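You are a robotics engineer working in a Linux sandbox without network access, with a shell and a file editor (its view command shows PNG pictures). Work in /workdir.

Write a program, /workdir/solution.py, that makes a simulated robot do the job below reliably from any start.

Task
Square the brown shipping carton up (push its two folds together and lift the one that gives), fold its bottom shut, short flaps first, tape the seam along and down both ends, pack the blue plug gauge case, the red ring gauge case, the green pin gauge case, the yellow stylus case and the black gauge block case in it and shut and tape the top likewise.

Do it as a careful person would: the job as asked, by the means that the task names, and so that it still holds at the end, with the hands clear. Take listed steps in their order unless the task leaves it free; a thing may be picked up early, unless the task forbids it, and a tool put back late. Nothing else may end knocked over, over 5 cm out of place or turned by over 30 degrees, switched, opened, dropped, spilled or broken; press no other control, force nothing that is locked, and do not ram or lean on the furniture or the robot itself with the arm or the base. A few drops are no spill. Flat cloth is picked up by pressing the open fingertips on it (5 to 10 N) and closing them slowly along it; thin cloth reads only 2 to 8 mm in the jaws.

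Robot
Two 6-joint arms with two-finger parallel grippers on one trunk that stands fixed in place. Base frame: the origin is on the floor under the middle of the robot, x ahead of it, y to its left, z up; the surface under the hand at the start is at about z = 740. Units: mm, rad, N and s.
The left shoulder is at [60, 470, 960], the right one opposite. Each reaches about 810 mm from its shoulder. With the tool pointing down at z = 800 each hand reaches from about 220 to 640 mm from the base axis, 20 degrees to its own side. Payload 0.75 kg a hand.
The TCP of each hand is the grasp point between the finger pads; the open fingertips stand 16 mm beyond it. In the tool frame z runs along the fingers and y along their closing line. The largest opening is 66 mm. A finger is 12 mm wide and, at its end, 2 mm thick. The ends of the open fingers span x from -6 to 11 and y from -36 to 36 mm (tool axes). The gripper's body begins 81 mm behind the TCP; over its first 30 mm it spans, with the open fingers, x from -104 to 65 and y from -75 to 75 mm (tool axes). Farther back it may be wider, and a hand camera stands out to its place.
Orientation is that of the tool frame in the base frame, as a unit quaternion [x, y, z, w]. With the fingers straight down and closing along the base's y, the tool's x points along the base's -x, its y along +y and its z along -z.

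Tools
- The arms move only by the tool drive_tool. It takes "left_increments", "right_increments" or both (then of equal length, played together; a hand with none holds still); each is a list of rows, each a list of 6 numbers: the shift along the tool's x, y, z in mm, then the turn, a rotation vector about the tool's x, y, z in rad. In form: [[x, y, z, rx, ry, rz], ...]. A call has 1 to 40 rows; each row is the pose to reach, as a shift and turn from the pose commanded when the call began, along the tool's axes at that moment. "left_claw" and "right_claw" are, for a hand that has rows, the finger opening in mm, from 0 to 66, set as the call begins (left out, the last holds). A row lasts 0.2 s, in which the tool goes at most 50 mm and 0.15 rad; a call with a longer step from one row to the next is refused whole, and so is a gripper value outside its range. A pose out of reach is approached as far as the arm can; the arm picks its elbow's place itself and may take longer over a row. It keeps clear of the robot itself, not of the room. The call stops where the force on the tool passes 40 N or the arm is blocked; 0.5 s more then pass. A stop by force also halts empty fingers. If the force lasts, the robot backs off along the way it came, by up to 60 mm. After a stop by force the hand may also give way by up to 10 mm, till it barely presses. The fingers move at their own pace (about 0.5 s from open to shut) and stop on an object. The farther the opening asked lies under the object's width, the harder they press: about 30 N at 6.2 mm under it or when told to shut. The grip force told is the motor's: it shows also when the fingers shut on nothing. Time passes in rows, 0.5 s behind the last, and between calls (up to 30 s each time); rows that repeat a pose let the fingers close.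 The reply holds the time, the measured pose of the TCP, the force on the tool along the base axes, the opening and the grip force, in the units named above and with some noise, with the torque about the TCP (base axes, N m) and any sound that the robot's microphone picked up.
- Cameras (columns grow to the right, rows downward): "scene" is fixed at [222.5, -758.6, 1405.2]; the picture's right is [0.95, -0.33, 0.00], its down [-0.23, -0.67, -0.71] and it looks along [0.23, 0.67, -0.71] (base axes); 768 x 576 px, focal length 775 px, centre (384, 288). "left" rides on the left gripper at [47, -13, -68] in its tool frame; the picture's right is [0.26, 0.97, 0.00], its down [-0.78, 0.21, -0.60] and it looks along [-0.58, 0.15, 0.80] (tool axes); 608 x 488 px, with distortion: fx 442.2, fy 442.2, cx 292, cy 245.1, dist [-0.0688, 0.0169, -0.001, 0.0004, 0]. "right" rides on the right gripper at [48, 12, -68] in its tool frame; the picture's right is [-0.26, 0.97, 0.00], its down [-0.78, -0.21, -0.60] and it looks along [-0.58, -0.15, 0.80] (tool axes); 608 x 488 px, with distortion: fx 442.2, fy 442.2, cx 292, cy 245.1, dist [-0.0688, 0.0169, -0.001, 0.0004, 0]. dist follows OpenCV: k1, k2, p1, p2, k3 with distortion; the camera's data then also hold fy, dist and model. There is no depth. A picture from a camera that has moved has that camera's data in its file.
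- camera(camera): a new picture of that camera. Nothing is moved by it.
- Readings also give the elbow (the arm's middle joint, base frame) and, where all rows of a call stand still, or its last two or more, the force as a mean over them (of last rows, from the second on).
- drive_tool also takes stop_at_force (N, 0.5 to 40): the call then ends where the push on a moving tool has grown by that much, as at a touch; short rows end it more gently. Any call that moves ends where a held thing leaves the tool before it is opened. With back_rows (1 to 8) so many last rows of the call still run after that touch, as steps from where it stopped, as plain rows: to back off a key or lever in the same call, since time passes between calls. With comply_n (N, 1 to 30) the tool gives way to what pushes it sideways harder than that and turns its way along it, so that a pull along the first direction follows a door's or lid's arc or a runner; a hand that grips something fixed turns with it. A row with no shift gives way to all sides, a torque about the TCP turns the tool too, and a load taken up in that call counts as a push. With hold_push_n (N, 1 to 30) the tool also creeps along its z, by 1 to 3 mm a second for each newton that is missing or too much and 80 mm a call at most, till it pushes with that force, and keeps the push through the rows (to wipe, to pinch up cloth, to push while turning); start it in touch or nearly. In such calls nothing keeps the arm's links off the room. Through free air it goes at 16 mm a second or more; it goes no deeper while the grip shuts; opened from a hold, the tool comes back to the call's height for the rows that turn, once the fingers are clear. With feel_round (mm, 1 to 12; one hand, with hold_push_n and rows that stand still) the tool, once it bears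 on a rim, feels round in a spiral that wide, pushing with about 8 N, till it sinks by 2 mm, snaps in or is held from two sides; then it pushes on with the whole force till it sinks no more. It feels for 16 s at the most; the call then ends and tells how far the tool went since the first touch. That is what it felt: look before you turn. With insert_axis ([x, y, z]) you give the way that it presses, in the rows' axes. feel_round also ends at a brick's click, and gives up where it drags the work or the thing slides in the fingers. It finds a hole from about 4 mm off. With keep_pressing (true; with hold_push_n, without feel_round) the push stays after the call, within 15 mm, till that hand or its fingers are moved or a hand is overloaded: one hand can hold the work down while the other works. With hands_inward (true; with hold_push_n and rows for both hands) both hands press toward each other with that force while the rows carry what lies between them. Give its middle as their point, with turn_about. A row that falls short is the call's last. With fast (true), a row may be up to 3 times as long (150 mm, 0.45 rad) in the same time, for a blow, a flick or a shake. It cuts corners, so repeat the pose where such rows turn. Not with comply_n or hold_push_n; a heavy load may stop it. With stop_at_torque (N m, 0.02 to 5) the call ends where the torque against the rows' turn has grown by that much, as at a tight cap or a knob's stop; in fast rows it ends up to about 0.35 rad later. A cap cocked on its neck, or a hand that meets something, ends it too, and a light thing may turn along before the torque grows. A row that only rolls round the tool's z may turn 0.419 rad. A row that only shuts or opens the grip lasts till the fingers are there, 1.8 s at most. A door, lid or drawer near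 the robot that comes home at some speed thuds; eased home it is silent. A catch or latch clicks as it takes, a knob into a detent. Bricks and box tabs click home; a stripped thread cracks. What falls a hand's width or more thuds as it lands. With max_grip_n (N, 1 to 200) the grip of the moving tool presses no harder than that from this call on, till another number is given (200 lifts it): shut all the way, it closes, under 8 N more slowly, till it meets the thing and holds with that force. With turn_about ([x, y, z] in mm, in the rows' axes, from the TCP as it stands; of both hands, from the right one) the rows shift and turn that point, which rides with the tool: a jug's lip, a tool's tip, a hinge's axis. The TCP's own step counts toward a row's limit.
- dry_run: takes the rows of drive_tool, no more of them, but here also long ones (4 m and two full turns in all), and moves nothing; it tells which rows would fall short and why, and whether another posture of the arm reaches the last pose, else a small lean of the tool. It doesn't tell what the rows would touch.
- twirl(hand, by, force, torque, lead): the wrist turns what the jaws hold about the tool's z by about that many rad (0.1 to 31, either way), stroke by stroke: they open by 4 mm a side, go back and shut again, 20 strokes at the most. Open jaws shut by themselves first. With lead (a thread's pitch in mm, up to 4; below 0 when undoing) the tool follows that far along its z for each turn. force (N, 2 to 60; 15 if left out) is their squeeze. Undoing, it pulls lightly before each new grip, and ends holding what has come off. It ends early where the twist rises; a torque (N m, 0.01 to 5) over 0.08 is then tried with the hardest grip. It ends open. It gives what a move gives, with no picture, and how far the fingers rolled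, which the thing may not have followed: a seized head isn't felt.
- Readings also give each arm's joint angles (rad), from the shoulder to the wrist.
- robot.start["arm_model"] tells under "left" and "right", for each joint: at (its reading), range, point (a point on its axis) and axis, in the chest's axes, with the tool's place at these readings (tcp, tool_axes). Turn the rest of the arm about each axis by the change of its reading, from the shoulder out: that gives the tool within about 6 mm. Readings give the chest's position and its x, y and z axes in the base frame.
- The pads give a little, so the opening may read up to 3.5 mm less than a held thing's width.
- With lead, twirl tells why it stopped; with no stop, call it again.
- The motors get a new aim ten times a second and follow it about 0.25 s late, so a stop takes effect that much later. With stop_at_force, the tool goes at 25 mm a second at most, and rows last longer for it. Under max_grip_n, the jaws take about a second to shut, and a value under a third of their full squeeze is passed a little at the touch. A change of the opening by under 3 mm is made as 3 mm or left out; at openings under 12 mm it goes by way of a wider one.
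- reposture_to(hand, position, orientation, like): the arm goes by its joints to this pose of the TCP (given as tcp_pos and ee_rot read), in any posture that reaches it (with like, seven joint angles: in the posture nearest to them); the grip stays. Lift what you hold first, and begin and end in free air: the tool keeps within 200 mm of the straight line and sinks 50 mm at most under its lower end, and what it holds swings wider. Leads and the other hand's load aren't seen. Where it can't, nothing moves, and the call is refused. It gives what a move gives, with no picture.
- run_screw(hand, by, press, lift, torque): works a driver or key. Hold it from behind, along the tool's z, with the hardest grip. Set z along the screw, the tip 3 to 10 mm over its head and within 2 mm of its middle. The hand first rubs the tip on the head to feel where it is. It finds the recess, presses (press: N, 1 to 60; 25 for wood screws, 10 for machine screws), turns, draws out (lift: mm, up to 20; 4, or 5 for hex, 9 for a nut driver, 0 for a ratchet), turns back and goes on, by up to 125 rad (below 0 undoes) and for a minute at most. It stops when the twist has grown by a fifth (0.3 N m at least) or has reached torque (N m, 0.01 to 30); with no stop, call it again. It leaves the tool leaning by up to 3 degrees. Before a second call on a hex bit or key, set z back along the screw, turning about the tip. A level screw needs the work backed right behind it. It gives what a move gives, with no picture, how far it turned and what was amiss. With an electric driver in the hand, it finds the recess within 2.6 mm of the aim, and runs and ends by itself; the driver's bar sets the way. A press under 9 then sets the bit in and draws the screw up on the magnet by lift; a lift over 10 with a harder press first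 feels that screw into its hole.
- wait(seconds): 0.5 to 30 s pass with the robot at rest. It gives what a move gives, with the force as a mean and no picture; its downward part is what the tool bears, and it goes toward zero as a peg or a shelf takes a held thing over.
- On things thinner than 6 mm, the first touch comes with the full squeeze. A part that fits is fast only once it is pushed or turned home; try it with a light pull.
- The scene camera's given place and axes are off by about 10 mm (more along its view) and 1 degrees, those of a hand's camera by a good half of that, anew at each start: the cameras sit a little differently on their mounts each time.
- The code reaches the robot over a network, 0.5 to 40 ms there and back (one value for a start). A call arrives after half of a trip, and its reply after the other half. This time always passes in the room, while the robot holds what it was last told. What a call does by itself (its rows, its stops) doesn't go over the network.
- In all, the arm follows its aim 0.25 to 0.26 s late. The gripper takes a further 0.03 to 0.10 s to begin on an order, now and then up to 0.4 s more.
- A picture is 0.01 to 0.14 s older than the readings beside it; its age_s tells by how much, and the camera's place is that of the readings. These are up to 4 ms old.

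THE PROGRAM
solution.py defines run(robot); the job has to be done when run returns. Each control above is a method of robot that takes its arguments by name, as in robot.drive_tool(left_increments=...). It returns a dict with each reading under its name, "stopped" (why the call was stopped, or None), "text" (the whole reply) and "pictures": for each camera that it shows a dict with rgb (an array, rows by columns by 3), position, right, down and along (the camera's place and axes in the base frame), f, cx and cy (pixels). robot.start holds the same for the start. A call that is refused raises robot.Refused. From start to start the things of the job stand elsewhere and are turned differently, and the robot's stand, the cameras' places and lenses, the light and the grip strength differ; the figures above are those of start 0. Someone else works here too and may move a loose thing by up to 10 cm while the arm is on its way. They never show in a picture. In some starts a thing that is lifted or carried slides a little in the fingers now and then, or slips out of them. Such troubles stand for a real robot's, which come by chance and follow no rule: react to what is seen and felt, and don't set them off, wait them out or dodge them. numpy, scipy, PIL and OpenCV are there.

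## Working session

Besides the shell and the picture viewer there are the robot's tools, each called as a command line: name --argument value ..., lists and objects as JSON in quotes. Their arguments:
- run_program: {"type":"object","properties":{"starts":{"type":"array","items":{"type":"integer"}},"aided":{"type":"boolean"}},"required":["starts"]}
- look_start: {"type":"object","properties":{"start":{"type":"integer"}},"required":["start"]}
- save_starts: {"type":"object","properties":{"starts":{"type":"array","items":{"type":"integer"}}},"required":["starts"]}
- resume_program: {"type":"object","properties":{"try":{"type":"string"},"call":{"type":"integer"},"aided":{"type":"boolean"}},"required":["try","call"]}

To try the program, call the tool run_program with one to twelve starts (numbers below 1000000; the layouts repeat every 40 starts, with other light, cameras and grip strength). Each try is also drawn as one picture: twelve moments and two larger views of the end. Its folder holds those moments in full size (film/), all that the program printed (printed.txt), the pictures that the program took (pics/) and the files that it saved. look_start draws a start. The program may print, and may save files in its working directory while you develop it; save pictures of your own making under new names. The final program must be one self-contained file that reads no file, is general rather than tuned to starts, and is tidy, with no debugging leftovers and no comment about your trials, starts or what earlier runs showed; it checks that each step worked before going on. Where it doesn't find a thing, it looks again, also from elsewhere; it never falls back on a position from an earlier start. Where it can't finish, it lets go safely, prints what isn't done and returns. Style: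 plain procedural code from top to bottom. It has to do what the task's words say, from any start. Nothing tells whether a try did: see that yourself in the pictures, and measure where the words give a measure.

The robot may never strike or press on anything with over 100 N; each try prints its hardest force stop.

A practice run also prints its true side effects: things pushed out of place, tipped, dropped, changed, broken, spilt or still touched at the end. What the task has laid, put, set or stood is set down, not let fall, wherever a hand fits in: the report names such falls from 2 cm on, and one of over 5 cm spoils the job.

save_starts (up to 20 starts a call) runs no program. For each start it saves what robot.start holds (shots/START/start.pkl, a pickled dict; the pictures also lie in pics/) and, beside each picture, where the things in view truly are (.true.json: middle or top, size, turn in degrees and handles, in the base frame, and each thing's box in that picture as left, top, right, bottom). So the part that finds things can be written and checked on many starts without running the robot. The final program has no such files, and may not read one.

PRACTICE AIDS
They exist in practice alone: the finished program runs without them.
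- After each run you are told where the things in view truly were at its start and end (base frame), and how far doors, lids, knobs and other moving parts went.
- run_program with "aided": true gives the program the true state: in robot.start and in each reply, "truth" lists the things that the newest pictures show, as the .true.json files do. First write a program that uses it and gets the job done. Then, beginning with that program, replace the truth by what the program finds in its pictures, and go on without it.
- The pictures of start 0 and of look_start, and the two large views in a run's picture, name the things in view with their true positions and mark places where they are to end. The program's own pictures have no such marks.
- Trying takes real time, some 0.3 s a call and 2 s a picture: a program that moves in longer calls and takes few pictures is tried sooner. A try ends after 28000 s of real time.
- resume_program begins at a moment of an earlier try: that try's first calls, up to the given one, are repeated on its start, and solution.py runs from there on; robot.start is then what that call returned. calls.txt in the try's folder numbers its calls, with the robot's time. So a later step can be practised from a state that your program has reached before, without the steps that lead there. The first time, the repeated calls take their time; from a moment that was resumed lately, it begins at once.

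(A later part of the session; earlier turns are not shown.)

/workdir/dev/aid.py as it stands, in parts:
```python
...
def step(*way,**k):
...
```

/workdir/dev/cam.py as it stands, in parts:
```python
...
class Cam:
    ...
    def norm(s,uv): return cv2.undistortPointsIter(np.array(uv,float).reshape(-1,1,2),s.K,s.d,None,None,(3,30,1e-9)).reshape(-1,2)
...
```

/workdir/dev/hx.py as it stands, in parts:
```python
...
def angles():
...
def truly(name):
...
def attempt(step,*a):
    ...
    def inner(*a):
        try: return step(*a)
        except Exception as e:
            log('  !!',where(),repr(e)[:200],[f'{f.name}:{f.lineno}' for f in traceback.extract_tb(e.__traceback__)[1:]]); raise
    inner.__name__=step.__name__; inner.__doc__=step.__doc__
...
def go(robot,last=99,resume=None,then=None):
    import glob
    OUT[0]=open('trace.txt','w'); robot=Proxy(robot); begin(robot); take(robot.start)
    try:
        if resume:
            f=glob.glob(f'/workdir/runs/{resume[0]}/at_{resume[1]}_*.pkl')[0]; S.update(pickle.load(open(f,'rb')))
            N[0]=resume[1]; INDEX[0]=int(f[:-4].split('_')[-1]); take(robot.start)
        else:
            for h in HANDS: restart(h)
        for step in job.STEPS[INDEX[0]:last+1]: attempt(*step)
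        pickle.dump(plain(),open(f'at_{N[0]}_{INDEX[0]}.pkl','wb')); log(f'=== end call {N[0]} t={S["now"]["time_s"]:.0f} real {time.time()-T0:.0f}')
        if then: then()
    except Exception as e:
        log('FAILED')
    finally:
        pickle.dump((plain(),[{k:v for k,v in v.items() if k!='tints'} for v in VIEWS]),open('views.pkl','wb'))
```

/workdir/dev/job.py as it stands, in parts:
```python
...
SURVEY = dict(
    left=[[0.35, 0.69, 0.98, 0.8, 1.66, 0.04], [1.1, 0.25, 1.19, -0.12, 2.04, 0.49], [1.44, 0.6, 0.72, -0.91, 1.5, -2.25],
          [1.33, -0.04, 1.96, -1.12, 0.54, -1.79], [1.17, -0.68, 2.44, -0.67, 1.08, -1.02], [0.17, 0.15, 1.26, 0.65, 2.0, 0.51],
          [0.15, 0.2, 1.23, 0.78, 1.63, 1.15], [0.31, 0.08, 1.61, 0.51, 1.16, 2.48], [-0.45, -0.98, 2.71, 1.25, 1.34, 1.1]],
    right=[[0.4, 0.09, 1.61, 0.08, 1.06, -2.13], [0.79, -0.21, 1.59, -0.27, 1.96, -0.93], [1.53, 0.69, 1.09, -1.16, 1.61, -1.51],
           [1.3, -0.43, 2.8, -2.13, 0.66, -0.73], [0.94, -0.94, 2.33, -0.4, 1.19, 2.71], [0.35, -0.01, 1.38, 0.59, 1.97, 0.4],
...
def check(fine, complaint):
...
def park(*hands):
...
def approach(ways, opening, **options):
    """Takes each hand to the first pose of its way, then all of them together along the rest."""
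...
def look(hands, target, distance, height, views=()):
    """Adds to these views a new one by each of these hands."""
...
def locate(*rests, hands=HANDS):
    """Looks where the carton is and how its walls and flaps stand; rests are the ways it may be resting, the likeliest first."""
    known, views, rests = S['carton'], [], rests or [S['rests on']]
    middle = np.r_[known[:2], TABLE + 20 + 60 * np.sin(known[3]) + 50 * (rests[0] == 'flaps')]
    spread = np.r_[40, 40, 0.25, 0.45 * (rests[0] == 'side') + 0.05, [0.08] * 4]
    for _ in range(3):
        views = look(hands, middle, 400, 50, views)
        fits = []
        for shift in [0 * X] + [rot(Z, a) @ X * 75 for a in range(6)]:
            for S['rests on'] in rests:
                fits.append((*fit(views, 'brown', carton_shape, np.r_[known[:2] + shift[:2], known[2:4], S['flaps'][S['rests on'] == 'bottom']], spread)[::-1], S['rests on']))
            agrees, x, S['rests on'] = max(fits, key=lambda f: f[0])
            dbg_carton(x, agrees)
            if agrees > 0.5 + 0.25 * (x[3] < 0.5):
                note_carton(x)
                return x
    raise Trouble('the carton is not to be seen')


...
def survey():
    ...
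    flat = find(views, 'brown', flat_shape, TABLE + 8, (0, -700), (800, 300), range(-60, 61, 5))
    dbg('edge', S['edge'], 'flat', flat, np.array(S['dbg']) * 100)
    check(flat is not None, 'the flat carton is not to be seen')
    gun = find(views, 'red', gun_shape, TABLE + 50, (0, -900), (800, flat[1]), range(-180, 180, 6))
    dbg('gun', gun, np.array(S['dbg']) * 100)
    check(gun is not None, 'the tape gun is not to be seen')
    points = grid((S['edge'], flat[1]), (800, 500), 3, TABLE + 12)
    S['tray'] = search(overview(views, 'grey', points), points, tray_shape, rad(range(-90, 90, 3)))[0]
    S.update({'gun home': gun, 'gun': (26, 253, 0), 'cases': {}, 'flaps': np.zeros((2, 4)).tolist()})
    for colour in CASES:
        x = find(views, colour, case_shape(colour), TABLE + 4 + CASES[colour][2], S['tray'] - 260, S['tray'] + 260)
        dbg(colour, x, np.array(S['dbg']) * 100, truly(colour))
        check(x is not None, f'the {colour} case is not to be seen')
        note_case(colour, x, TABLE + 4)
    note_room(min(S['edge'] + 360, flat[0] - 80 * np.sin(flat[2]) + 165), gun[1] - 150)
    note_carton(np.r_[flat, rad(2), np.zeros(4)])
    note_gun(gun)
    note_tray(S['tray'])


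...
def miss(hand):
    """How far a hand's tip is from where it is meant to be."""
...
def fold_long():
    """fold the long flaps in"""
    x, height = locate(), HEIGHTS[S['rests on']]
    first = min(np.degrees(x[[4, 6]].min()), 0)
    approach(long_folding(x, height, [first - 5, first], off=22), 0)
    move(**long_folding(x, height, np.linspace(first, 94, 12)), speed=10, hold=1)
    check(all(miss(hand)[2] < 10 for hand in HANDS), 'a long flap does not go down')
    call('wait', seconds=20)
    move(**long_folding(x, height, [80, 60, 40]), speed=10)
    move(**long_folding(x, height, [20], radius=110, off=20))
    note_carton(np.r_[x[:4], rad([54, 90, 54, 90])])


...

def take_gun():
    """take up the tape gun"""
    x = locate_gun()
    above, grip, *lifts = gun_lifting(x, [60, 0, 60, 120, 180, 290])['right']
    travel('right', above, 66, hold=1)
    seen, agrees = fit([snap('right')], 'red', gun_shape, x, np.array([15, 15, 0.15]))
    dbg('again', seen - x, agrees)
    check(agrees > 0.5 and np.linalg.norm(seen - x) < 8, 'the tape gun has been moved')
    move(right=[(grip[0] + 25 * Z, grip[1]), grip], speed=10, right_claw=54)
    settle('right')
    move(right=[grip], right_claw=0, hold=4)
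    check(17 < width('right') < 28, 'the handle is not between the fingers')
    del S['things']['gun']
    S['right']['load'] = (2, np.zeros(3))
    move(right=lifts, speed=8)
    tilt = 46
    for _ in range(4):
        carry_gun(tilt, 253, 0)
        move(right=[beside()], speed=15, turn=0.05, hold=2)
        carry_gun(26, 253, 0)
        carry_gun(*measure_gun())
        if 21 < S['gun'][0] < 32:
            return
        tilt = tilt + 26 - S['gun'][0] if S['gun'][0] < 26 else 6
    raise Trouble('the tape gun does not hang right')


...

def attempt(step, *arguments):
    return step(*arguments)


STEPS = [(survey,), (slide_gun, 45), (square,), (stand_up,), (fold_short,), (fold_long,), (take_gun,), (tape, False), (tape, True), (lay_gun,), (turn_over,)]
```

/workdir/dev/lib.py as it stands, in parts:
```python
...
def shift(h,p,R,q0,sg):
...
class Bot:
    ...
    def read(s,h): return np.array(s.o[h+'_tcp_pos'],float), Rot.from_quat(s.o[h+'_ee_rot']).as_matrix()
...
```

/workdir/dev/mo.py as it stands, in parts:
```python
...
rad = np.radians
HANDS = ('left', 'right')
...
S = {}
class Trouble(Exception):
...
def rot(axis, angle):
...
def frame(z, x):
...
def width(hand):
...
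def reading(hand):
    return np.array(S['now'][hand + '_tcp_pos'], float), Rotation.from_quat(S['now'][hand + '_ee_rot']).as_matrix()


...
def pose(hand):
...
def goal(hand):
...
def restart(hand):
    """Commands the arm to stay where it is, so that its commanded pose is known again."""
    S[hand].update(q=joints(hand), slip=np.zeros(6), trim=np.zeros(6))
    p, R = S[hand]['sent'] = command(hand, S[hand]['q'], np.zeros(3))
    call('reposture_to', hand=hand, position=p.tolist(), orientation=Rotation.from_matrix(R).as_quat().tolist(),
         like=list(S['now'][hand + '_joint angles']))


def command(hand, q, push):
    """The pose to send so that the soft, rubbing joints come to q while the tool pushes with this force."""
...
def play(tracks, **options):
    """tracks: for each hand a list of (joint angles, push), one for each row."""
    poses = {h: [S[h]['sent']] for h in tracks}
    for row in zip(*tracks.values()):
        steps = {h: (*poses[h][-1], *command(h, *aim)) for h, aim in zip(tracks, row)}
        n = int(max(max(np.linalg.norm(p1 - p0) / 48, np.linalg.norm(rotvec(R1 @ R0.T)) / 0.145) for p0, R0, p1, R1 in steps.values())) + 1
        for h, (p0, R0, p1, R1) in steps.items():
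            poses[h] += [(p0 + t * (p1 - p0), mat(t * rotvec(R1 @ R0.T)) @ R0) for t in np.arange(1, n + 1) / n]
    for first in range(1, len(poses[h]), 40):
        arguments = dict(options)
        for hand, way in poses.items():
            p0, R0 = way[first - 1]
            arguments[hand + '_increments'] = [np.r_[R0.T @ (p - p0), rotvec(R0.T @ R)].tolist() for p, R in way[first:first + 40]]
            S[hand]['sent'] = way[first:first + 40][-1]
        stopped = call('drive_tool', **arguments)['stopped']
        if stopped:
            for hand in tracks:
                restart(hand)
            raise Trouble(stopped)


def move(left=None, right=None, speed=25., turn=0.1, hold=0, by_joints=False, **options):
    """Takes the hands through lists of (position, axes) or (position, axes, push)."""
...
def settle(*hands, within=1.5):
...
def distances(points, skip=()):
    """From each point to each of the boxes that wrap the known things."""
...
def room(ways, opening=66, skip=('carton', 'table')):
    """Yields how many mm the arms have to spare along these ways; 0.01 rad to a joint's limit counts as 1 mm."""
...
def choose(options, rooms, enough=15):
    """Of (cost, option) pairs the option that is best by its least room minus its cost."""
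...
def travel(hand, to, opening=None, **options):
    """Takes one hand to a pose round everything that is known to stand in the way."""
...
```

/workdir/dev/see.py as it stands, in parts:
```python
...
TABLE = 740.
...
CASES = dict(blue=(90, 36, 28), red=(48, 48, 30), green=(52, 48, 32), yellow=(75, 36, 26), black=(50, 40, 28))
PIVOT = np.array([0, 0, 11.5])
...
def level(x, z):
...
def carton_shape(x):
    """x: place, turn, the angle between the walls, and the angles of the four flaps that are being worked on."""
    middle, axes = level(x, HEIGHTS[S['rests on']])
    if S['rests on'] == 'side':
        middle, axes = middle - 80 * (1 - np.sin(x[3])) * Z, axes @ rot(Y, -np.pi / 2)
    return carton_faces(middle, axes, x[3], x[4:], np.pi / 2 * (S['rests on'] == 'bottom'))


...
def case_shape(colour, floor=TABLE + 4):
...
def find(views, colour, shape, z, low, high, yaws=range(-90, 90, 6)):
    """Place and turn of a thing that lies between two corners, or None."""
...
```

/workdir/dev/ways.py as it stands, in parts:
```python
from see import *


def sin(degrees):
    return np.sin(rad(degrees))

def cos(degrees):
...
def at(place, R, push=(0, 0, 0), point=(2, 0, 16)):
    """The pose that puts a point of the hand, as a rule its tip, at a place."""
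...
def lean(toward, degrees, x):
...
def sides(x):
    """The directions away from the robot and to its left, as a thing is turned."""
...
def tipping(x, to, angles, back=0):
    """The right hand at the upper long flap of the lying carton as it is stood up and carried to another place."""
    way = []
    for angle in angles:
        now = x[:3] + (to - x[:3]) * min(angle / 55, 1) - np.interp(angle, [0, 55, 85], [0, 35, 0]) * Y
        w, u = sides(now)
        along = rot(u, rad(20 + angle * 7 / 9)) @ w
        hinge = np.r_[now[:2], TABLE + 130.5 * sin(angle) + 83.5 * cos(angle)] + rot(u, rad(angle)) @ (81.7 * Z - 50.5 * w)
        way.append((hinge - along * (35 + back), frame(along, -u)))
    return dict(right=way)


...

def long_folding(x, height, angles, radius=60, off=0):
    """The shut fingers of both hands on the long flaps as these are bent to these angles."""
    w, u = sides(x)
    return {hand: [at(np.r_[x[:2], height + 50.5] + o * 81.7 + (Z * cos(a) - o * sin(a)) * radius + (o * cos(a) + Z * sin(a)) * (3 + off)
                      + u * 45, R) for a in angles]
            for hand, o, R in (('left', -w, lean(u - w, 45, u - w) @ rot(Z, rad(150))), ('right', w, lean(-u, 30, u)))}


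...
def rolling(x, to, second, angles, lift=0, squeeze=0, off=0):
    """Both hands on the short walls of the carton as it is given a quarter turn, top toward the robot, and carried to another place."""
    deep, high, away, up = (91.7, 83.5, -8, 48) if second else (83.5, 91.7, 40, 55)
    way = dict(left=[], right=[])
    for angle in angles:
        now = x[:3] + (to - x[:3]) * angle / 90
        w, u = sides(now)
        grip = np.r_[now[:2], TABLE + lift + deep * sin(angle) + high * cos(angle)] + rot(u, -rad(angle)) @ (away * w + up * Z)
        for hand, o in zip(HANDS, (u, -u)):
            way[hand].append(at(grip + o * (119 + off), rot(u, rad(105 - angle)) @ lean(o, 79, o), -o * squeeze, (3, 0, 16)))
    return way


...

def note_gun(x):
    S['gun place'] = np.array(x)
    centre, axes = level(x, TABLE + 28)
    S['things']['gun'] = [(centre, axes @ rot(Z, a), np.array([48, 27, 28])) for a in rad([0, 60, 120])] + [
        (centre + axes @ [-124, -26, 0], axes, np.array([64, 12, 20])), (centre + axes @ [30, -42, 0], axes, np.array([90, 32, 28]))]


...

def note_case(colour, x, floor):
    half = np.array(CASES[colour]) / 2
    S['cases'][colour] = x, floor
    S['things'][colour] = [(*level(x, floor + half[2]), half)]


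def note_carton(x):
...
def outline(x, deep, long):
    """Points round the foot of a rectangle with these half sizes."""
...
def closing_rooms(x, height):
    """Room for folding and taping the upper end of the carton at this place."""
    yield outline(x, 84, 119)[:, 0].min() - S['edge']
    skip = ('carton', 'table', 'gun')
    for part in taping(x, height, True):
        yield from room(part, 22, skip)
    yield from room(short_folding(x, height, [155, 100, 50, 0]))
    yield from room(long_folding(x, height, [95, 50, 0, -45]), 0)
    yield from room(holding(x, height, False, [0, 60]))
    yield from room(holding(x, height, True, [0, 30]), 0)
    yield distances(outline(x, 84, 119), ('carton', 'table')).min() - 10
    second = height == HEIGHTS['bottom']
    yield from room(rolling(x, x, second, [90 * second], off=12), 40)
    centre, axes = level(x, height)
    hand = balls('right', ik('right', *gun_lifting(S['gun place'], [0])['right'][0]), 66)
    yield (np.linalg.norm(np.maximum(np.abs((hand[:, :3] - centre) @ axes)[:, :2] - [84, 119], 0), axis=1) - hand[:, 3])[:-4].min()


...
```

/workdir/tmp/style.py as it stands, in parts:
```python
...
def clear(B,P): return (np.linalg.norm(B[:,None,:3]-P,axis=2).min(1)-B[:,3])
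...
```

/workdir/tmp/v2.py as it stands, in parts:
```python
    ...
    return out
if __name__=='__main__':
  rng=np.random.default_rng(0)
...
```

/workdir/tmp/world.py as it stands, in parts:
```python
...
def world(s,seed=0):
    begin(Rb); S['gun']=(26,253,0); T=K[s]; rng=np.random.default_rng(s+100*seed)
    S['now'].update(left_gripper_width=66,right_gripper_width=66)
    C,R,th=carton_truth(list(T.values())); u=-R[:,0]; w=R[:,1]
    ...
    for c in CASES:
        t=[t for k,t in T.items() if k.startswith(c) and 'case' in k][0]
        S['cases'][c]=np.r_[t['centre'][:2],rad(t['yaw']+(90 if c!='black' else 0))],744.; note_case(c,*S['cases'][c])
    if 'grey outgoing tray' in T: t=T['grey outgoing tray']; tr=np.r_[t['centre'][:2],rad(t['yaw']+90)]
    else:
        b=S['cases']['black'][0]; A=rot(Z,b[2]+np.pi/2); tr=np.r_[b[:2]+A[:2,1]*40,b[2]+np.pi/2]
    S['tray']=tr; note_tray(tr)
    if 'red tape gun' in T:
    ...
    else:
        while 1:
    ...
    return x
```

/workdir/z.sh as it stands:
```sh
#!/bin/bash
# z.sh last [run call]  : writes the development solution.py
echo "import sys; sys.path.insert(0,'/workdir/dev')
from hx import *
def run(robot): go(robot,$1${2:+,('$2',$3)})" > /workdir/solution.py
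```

```bash
cd /workdir; python3 - <<'E'
j=open('dev/job.py').read(); w=open('dev/ways.py').read(); s=open('dev/see.py').read()
w=w.replace("now = x[:3] + (to - x[:3]) * min(angle / 55, 1) - np.interp(angle, [0, 55, 85], [0, 35, 0]) * Y","now = x[:3] + (to - x[:3]) * angle / 90")
w=w.replace('''                      + u * 45, R) for a in angles]
            for hand, o, R in (('left', -w, lean(u - w, 45, u - w) @ rot(Z, rad(150))), ('right', w, lean(-u, 30, u)))}
''','''                      + u * (45 + ahead * cos(a)), R, -press * Z * (a > 88)) for a in angles]
            for hand, o, ahead, R in (('left', -w, 0, lean(u - w, 45, u - w) @ rot(Z, rad(150))), ('right', w, 10, lean(-u, 30, u)))}


def spreading(x, angles, off=0, up=0):
    """The shut fingers of both hands inside the long top flaps as these are bent outward to these angles."""
    w, u = sides(x)
    return {hand: [at(np.r_[x[:2], TABLE + 103 + up] + o * (79 - off) + (Z * cos(a) + o * sin(a)) * 66 + u * along, R) for a in angles]
            for hand, o, along, R in (('left', -w, 35, lean(u, 42, -u)), ('right', w, 50, lean(-u, 25, u)))}
''')
w=w.replace("def long_folding(x, height, angles, radius=60, off=0):","def long_folding(x, height, angles, radius=60, off=0, press=0):")
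w=w.replace('''def note_gun(x):''','''def floor(x):
    """The height of the tray's floor or of the table, whichever lies at this place."""
    return TABLE + 4 * np.all(np.abs(sides(S['tray'])[:, :2] @ (x[:2] - S['tray'][:2])) < [135, 95])


def gripping(x, turn, pitch, ups):
    """A hand astride a case, turned and leaning by so many degrees."""
    along = rot(Z, x[2] + rad(turn)) @ X
    return [at(np.r_[x[:2], floor(x) + 16 + up], lean(-along, pitch, along), point=PIVOT) for up in ups]


def packing(x, colour, facing, ups):
    """The right hand lowering a case into the carton, leaning so that its broad body stays in the middle; facing is the side of its camera."""
    (row, along, beneath), half, (w, u) = PACKING[colour], CASES[colour][1] / 2, sides(x)
    inner = 14 + beneath / 10
    R = frame(-Z + (row * (inner + half) * w + (along - 11 * facing) * u) / 117, facing * u)
    return dict(right=[at(np.r_[x[:2], TABLE + 5 + beneath + up] + row * inner * w + along * u, R, -4 * Z * (up == 0),
                          PIVOT + [0, -half * np.sign(row * R[:, 1] @ w), 16]) for up in ups])


def note_gun(x):''')
w=w.replace('''def note_case(colour, x, floor):
    half = np.array(CASES[colour]) / 2
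    S['cases'][colour] = x, floor
    S['things'][colour] = [(*level(x, floor + half[2]), half)]''','''def note_case(colour, x):
    half = np.array(CASES[colour]) / 2
    S['cases'][colour] = x
    S['things'][colour] = [(*level(x, floor(x) + half[2]), half)]''')
w=w.replace('''from see import *
''','''from see import *

# Where each case goes in the carton: the far or near row, how far to the left, and the height of the case beneath it.
PACKING = dict(blue=(1, 0, 0), red=(-1, 27, 0), green=(-1, -28, 0), yellow=(1, 0, 28), black=(-1, 0, 31))
''')
w=w.replace("yield from room(long_folding(x, height, [95, 50, 0, -45]), 0)","yield from room(long_folding(x, height, [95, 50, 0, -40]), 0)")
j=j.replace("note_case(colour, x, TABLE + 4)","note_case(colour, x)")
j=j.replace('''        views = look(hands, middle, 400, 50, views)
''','''        for _ in range(2 // len(hands)):
            views = look(hands, middle, 420, 50 if rests[0] == 'side' else 42, views)
''')
j=j.replace('''        for shift in [0 * X] + [rot(Z, a) @ X * 75 for a in range(6)]:
            for S['rests on'] in rests:
                fits.append((*fit(views, 'brown', carton_shape, np.r_[known[:2] + shift[:2], known[2:4], S['flaps'][S['rests on'] == 'bottom']], spread)[::-1], S['rests on']))
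''','''        for shift in [0 * X] + [rot(Z, a) @ X * 75 for a in range(6)]:
            for S['rests on'] in rests:
                guess = np.r_[known[:2] + shift[:2], known[2:4], S['flaps'][S['rests on'] == 'bottom']]
                fits += [(*fit(views, 'brown', carton_shape, guess, spread, reach)[::-1], S['rests on']) for reach in (6, 25)]
''')
j=j.replace("if agrees > 0.5 + 0.25 * (x[3] < 0.5):","if agrees > 0.78 - 0.03 * len(views):")
j=j.replace("move(**long_folding(x, height, np.linspace(first, 94, 12)), speed=10, hold=1)","move(**long_folding(x, height, np.linspace(first, 91, 12), press=6), speed=10, hold=1)")
j=j.replace("check(all(miss(hand)[2] < 10 for hand in HANDS), 'a long flap does not go down')","check(all(miss(hand)[2] < 14 for hand in HANDS), 'a long flap does not go down')")
j=j.replace('''def attempt(step''','''def spread():
    """bend the long top flaps outward"""
    x = S['carton']
    approach({hand: spreading(x, [0], 18, 50)[hand] + spreading(x, [0], 18)[hand] for hand in HANDS}, 0, speed=15)
    move(**spreading(x, [0, 12, 24, 36]), speed=6, hold=8)
    move(**spreading(x, [5]), speed=10)
    move(**spreading(x, [0], 10, 70))
    note_carton(np.r_[x[:4], rad([-17, 0, -17, 0])])
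    locate()


def locate_case(colour):
    known, views = S['cases'][colour], []
    for far in (130, 250, 400):
        views = look(HANDS[:1 + (far > 130 or known[1] < 0)], np.r_[known[:2], TABLE], 250 + far / 2, 65, views)
        x = find(views, colour, case_shape(colour, floor(known)), TABLE + CASES[colour][2], known - far, known + far)
        if x is not None:
            return note_case(colour, x)
    raise Trouble(f'the {colour} case is not to be seen')


def grip_rooms(hand, colour, x, turn, pitch):
    return room({hand: gripping(x, turn, pitch, [0, 50])}, 66, ('table', colour))


def best_grip(hand, colour, x, pitches, skews=(0,)):
    """The turn and lean in which a hand has most room at a case, or None."""
    turns = (0, 180, 90, 270) if colour == 'red' or hand == 'left' and CASES[colour][0] < 55 else (0, 180)
    return choose([(abs(pitch) / 5 + abs(skew) / 3 + (turn % 180) / 45, (turn + skew, pitch)) for turn in turns for pitch in pitches for skew in skews],
                  lambda grip: grip_rooms(hand, colour, x, *grip), 10)


def take_case(hand, colour, grip):
    x = S['cases'][colour]
    travel(hand, gripping(x, *grip, [50])[0], 66, hold=1)
    seen, agrees = fit([snap(hand)], colour, case_shape(colour, floor(x)), x, np.array([15, 15, 0.25]))
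    dbg('again', colour, (seen - x) * [1, 1, 57], agrees, truly(colour))
    check(agrees > 0.6 and np.linalg.norm(seen - x) < 15, f'the {colour} case has been moved')
    move(**{hand: gripping(seen, *grip, [25, 0])}, speed=8)
    settle(hand)
    move(**{hand: [goal(hand)], hand + '_claw': 0}, hold=4)
    check(-6 < width(hand) - CASES[colour][1] < 12, f'the {colour} case is not between the fingers')
    del S['things'][colour]
    S[hand].update(load=(1.5, PIVOT), held=[[CASES[colour][0] * a, 0, 13, 30] for a in (-0.25, 0.25)])
    move(**{hand: gripping(seen, *grip, [70])}, speed=12)


def put_case(hand, way, opening):
    travel(hand, way[0], speed=30, turn=0.12)
    move(**{hand: way[1:-1]}, speed=14)
    move(**{hand: way[-1:]}, speed=5, hold=1)
    check(miss(hand)[2] < 18, 'the case does not go down')
    S[hand].update(load=None, held=[])
    move(**{hand: [goal(hand)], hand + '_claw': opening}, hold=4)
    move(**{hand: way[-2::-1]}, speed=16)


def relay(colour):
    """Has the left hand set a case down where the right one can take it."""
    grip = best_grip('left', colour, S['cases'][colour], range(-40, 41, 10), (0, -10, 10, -20, 20))
    check(grip, f'no hand has room at the {colour} case')
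    turn, half = 90 * round(grip[0] / 90), np.array(CASES[colour]) / 2
    pitches = grip[1] + np.array([0, -15, 15])

    def rooms(option):
        x, pitch = option
        foot = outline(x, *half[:2])
        yield foot[:, 0].min() - S['edge'] - 10
        yield distances(foot, ('table', colour)).min()
        yield from grip_rooms('left', colour, x, turn, pitch)
        taken = best_grip('right', colour, x, (0, 10, 20))
        yield min(grip_rooms('right', colour, x, *taken)) - abs(taken[1]) / 5 if taken else -1

    spot = choose([(np.hypot(x - 330, y - 30) / 60 + abs(pitch - grip[1]) / 8, (np.array([x, y, rad(yaw)]), pitch))
                   for x in range(250, 451, 20) for y in range(-50, 131, 20) for yaw in range(0, 360, 30) for pitch in pitches], rooms, 8)
    check(spot, f'there is no place to hand the {colour} case over')
    dbg('relay', colour, grip, spot[0] * [1, 1, 57.3], spot[1], min(rooms(spot)))
    take_case('left', colour, grip)
    put_case('left', gripping(spot[0], turn, spot[1], [60, 12, -2]), 66)
    note_case(colour, spot[0])
    park('left')


def pack(colour):
    """pack the case"""
    if S.pop('trouble', None):
        locate()
        locate_case(colour)
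    pitches = (0, 10, 20, -10, -20)
    if not best_grip('right', colour, S['cases'][colour], pitches):
        relay(colour)
    grip = best_grip('right', colour, S['cases'][colour], pitches)
    check(grip, f'the right hand has no room at the {colour} case')
    way = choose([(-facing * PACKING[colour][1], packing(S['carton'], colour, facing, [200, 100, 20, 0])) for facing in (1, -1)],
                 lambda way: room(way, 40, ('carton', 'table')), 20)
    check(way, 'the right hand has no room over the carton')
    take_case('right', colour, grip)
    put_case('right', way['right'], CASES[colour][1] + 18)


def attempt(step''')
j=j.replace("(lay_gun,), (turn_over,)]","(lay_gun,), (turn_over,),\n         (spread,), *[(pack, colour) for colour in CASES], (fold_short,), (fold_long,), (take_gun,), (tape, False), (tape, True), (lay_gun,), (slide_gun, 0), (park, *HANDS)]")
open('dev/job.py','w').write(j); open('dev/ways.py','w').write(w)
E
sed -i "s/S\['cases'\]\[c\]=np.r_\[t\['centre'\]\[:2\],rad(t\['yaw'\]+(90 if c!='black' else 0))\],744.; note_case(c,\*S\['cases'\]\[c\])/S['cases'][c]=np.r_[t['centre'][:2],rad(t['yaw']+(90 if c!='black' else 0))]/; s/b=S\['cases'\]\['black'\]\[0\]/b=S['cases']['black']/; s/S\['tray'\]=tr; note_tray(tr)/S['tray']=tr; note_tray(tr); [note_case(c,S['cases'][c]) for c in CASES]/" tmp/world.py
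cat > tmp/mock.py <<'E'
"""kinematic dry run of the whole job over the saved layouts"""
from world import *
import mo,job,see,inspect,time,traceback
from job import *
LOG=[]
def stack(): return [f.function for f in inspect.stack(0)]
class Mock:
    start={}
    class Refused(Exception): pass
    def __init__(s): s.t=0
    def rep(s):
        o={}
        for h in HANDS:
            p,R=goal(h); o[h+'_tcp_pos']=p; o[h+'_ee_rot']=Rotation.from_matrix(R).as_quat(); o[h+'_joint angles']=[0]*7
        return dict(o,stopped=None,heard='snap rip rip rip rip rip',time_s=s.t)
    def drive_tool(s,**k):
        o=s.rep(); s.t+=0.5+0.2*max(len(k.get(h+'_increments',[])) for h in HANDS)
        for h in HANDS:
            if h+'_claw' in k:
                w=k[h+'_claw']
                if w==0:
                    fs=stack()
                    if 'travel' not in fs: w=22 if 'take_gun' in fs else 45 if 'take_case' in fs else 3
                    if w==45: w=CASES[[f.frame.f_locals['colour'] for f in inspect.stack(0) if f.function=='take_case'][0]][1]
                o[h+'_gripper_width']=w
        return o
    def wait(s,seconds): s.t+=seconds; return s.rep()
    def reposture_to(s,**k): return s.rep()
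def run(s,seed=0,verbose=False,noise=1):
    x=world(s,seed); rb=S['robot']=Mock(); rng=np.random.default_rng(seed+s); LOG.clear()
    S.update({'gun home':S['gun place'].copy(),'dbg':(0,0)}); note_carton(x)
    for h,sg in zip(HANDS,(1,-1)):
        S[h].update(q=np.array(SURVEY[h][-1]),slip=np.zeros(6),trim=np.zeros(6),push=np.zeros(3),offset=rng.normal(size=6)*0.012*noise,
           lens=(np.array([47.4,-12.5*sg,-67.7]),np.array([[.256*sg,-.776,-.577],[.967,.205*sg,.153*sg],[0,-.597,.803]])))
        S[h]['sent']=command(h,S[h]['q'],np.zeros(3))
    mo.joints=lambda h:S[h]['q']
    S['now'].update(rb.rep())
    def snap(h): p,R=pose(h); return dict(eye=p+R@S[h]['lens'][0],axes=R@S[h]['lens'][1],hand=h)
    job.snap=snap
    def fit(views,colour,shape,guess,spread,*a):
        if shape is held_shape: return np.array([26+rng.uniform(-4,5)*noise,253,0,0]),1.
        if shape is carton_shape:
            fs=stack(); d=0 if 'lay_out' in fs else noise*np.r_[rng.normal(size=2)*3,rng.normal()*0.03,np.zeros(5)]
            return S['carton']+d,1.-0.3*(S['rests on']!=REST[0])
        return guess,1.
    job.fit=fit
    REST=['side']; nc=note_carton
    def note(x): REST[0]=S['rests on']; nc(x)
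    job.note_carton=note
    job.find=lambda views,colour,shape,*a: S['gun place'] if shape is gun_shape else S['cases'][colour]
    f=lambda v: '['+' '.join('%d'%round(a) for a in v)+']' if isinstance(v,(np.ndarray,tuple)) else '%.0f'%v if isinstance(v,float) else str(v)
    job.dbg=lambda *a: LOG.append(' '.join(map(f,a))) if a and a[0] in('place','relay','plan') else None
    job.dbg_carton=lambda *a:None; job.truly=lambda *a:''; job.true_gun=lambda:''; job.ints=f
    t0=time.time(); res='ok'
    for i,(step,*a) in enumerate(job.STEPS[1:],1):
        t1=rb.t
        try: step(*a)
        except Trouble as e:
            res=f'FAIL {i} {step.__name__}{a} {e} '+str([f'{f.name}:{f.lineno}' for f in traceback.extract_tb(e.__traceback__)[1:] if f.filename.endswith('job.py') and f.name!='check']); break
        if verbose: print(i,step.__name__,round(rb.t-t1),round(time.time()-t0))
    return f'{s} {res} T{rb.t:.0f} cpu{time.time()-t0:.0f}'
if __name__=='__main__':
    for s in sys.argv[1:]:
        print(run(int(s),verbose=len(sys.argv)==2),'|','; '.join(LOG),flush=True)
E
cd tmp; timeout 500 python3 mock.py 38
```

```text
1 slide_gun 13 0
2 square 80 1
3 stand_up 20 1
4 fold_short 36 1
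5 fold_long 45 2
6 take_gun 30 2
7 tape 51 2
8 tape 54 2
9 lay_gun 21 3
10 turn_over 61 4
11 spread 24 4
12 pack 66 5
13 pack 60 5
14 pack 57 5
15 pack 62 6
16 pack 48 6
17 fold_short 41 6
18 fold_long 44 6
19 take_gun 29 7
20 tape 51 7
21 tape 54 7
22 lay_gun 21 7
23 slide_gun 10 8
24 park 11 8
38 ok T989 cpu8 | plan [-15 -20] 0 0 10; plan [0 0] 0 0 10; place [385 -165 0] 21; place [385 -165 0] 19; place [370 -210 0] 16; relay blue [0 0] [330 10 0] 0 11; relay red [0 0] [330 30 270] 0 11; relay green [0 0] [330 30 270] 0 9; relay yellow [0 0] [330 10 0] 0 11; relay black [0 0] [330 30 270] 0 10
```

```bash
cd /workdir; sed -i "s/N\[0\]=resume\[1\]; INDEX/S['cases']={c:x[0] if isinstance(x,tuple) else x for c,x in S['cases'].items()}; N[0]=resume[1]; INDEX/" dev/hx.py; cp -r dev /tmp/dev_a; cd tmp; (nohup python3 mock.py $(seq 0 39) > mock.log 2>&1 &); cd ..; ./z.sh 30 062_start38 86
```

```text
(no output)
```

resume_program --try "062_start38" --call 86 --aided true

```text
start 38: the program ran to its end; ended at 632 s after 145 calls; force stops 0; side effects: none; picture: runs/064_start38/film.png
truly, at the start (base frame, mm): brown shipping carton middle [410.0, -100.0, 742.0], turned -90.0 degrees; blue plug gauge case middle [492.0, 206.0, 758.0], turned -90.0 degrees; brown shipping carton inside top [365.0, -100.0, 823.0], turned -90.0 degrees; red ring gauge case middle [512.0, 120.0, 759.0], turned -90.0 degrees; green pin gauge case middle [350.0, 120.0, 760.0], turned -90.0 degrees; yellow stylus case middle [365.0, 206.0, 757.0], turned -90.0 degrees; black gauge block case middle [430.0, 120.0, 758.0], turned -90.0 degrees; grey outgoing tray middle [430.0, 160.0, 748.0], turned -90.0 degrees; brown shipping carton left bottom flap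 middle [323.0, -65.0, 748.0], turned to 0.0 degrees (shut 90.0, open 0.0); brown shipping carton front bottom flap middle [319.0, -100.0, 742.0], turned to 0.0 degrees (shut 90.0, open 0.0); brown shipping carton left wall middle [410.0, -65.0, 748.0], turned to 2.0 degrees (shut 90.0, open 0.0); brown shipping carton back bottom flap middle [319.0, -260.0, 751.0], turned to 0.0 degrees (shut 90.0, open 0.0); brown shipping carton back wall middle [410.0, -260.0, 751.0], turned to 178.0 degrees (shut 90.0, open 0.0); brown shipping carton right bottom flap middle [323.0, -295.0, 745.0], turned to -0.0 degrees (shut 90.0, open 0.0); brown shipping carton left top flap middle [497.0, -65.0, 748.0], turned to 0.0 degrees (shut 90.0, open 0.0); brown shipping carton front top flap middle [501.0, -100.0, 742.0], turned to 0.0 degrees (shut 90.0, open 0.0)
truly, at the end (base frame, mm): brown shipping carton middle [462.0, -200.0, 792.0], turned -88.0 degrees; blue plug gauge case middle [416.0, -205.0, 761.0], turned 5.0 degrees; brown shipping carton inside top [380.0, -203.0, 748.0], turned -88.0 degrees; red ring gauge case middle [512.0, 120.0, 759.0], turned -90.0 degrees; green pin gauge case middle [350.0, 120.0, 760.0], turned -90.0 degrees; black gauge block case middle [430.0, 120.0, 758.0], turned -90.0 degrees; brown shipping carton front top flap middle [472.0, -200.0, 882.0], turned to -14.6 degrees (shut 90.0, open 0.0); grey outgoing tray middle [430.0, 160.0, 748.0], turned -90.0 degrees; brown shipping carton back top flap middle [290.0, -210.0, 883.0], turned to -11.8 degrees (shut 90.0, open 0.0); brown shipping carton left top flap middle [376.0, -88.0, 880.0], turned to -0.0 degrees (shut 90.0, open 0.0); brown shipping carton right top flap middle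 [384.0, -322.0, 880.0], turned to 0.0 degrees (shut 90.0, open 0.0); brown shipping carton back wall middle [298.0, -210.0, 792.0], turned to 91.8 degrees (shut 90.0, open 0.0); brown shipping carton left wall middle [376.0, -88.0, 792.0], turned to 88.2 degrees (shut 90.0, open 0.0); brown shipping carton right wall middle [383.0, -322.0, 792.0], turned to 88.2 degrees (shut 90.0, open 0.0); brown shipping carton front bottom flap middle [421.0, -201.0, 742.0], turned to 90.2 degrees (shut 90.0, open 0.0); brown shipping carton left bottom flap middle [379.0, -129.0, 746.0], turned to 89.9 degrees (shut 90.0, open 0.0)
truly, parts that move: brown shipping carton left bottom flap turns from 90 (shut) to 0 (open) degrees: 0 at the start, 0 to 143.3 on the way, 89.9 at the end; brown shipping carton front bottom flap turns from 90 (shut) to 0 (open) degrees: 0 at the start, 0 to 90.4 on the way, 90.2 at the end; brown shipping carton left wall turns from 90 (shut) to 0 (open) degrees: 2 at the start, 2 to 93 on the way, 88.2 at the end; brown shipping carton back bottom flap turns from 90 (shut) to 0 (open) degrees: 0 at the start, -12.3 to 90.4 on the way, 90.1 at the end; brown shipping carton back wall turns from 90 (shut) to 0 (open) degrees: 178 at the start, 87 to 178 on the way, 91.8 at the end; brown shipping carton right bottom flap turns from 90 (shut) to 0 (open) degrees: -0 at the start, -0 to 154 on the way, 89.9 at the end; brown shipping carton left top flap turns from 90 (shut) to 0 (open) degrees: 0 at the start, 0 to 0 on the way, -0 at the end; brown shipping carton front top flap turns from 90 (shut) to 0 (open) degrees: 0 at the start, -33 to 2.8 on the way, -14.6 at the end
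```

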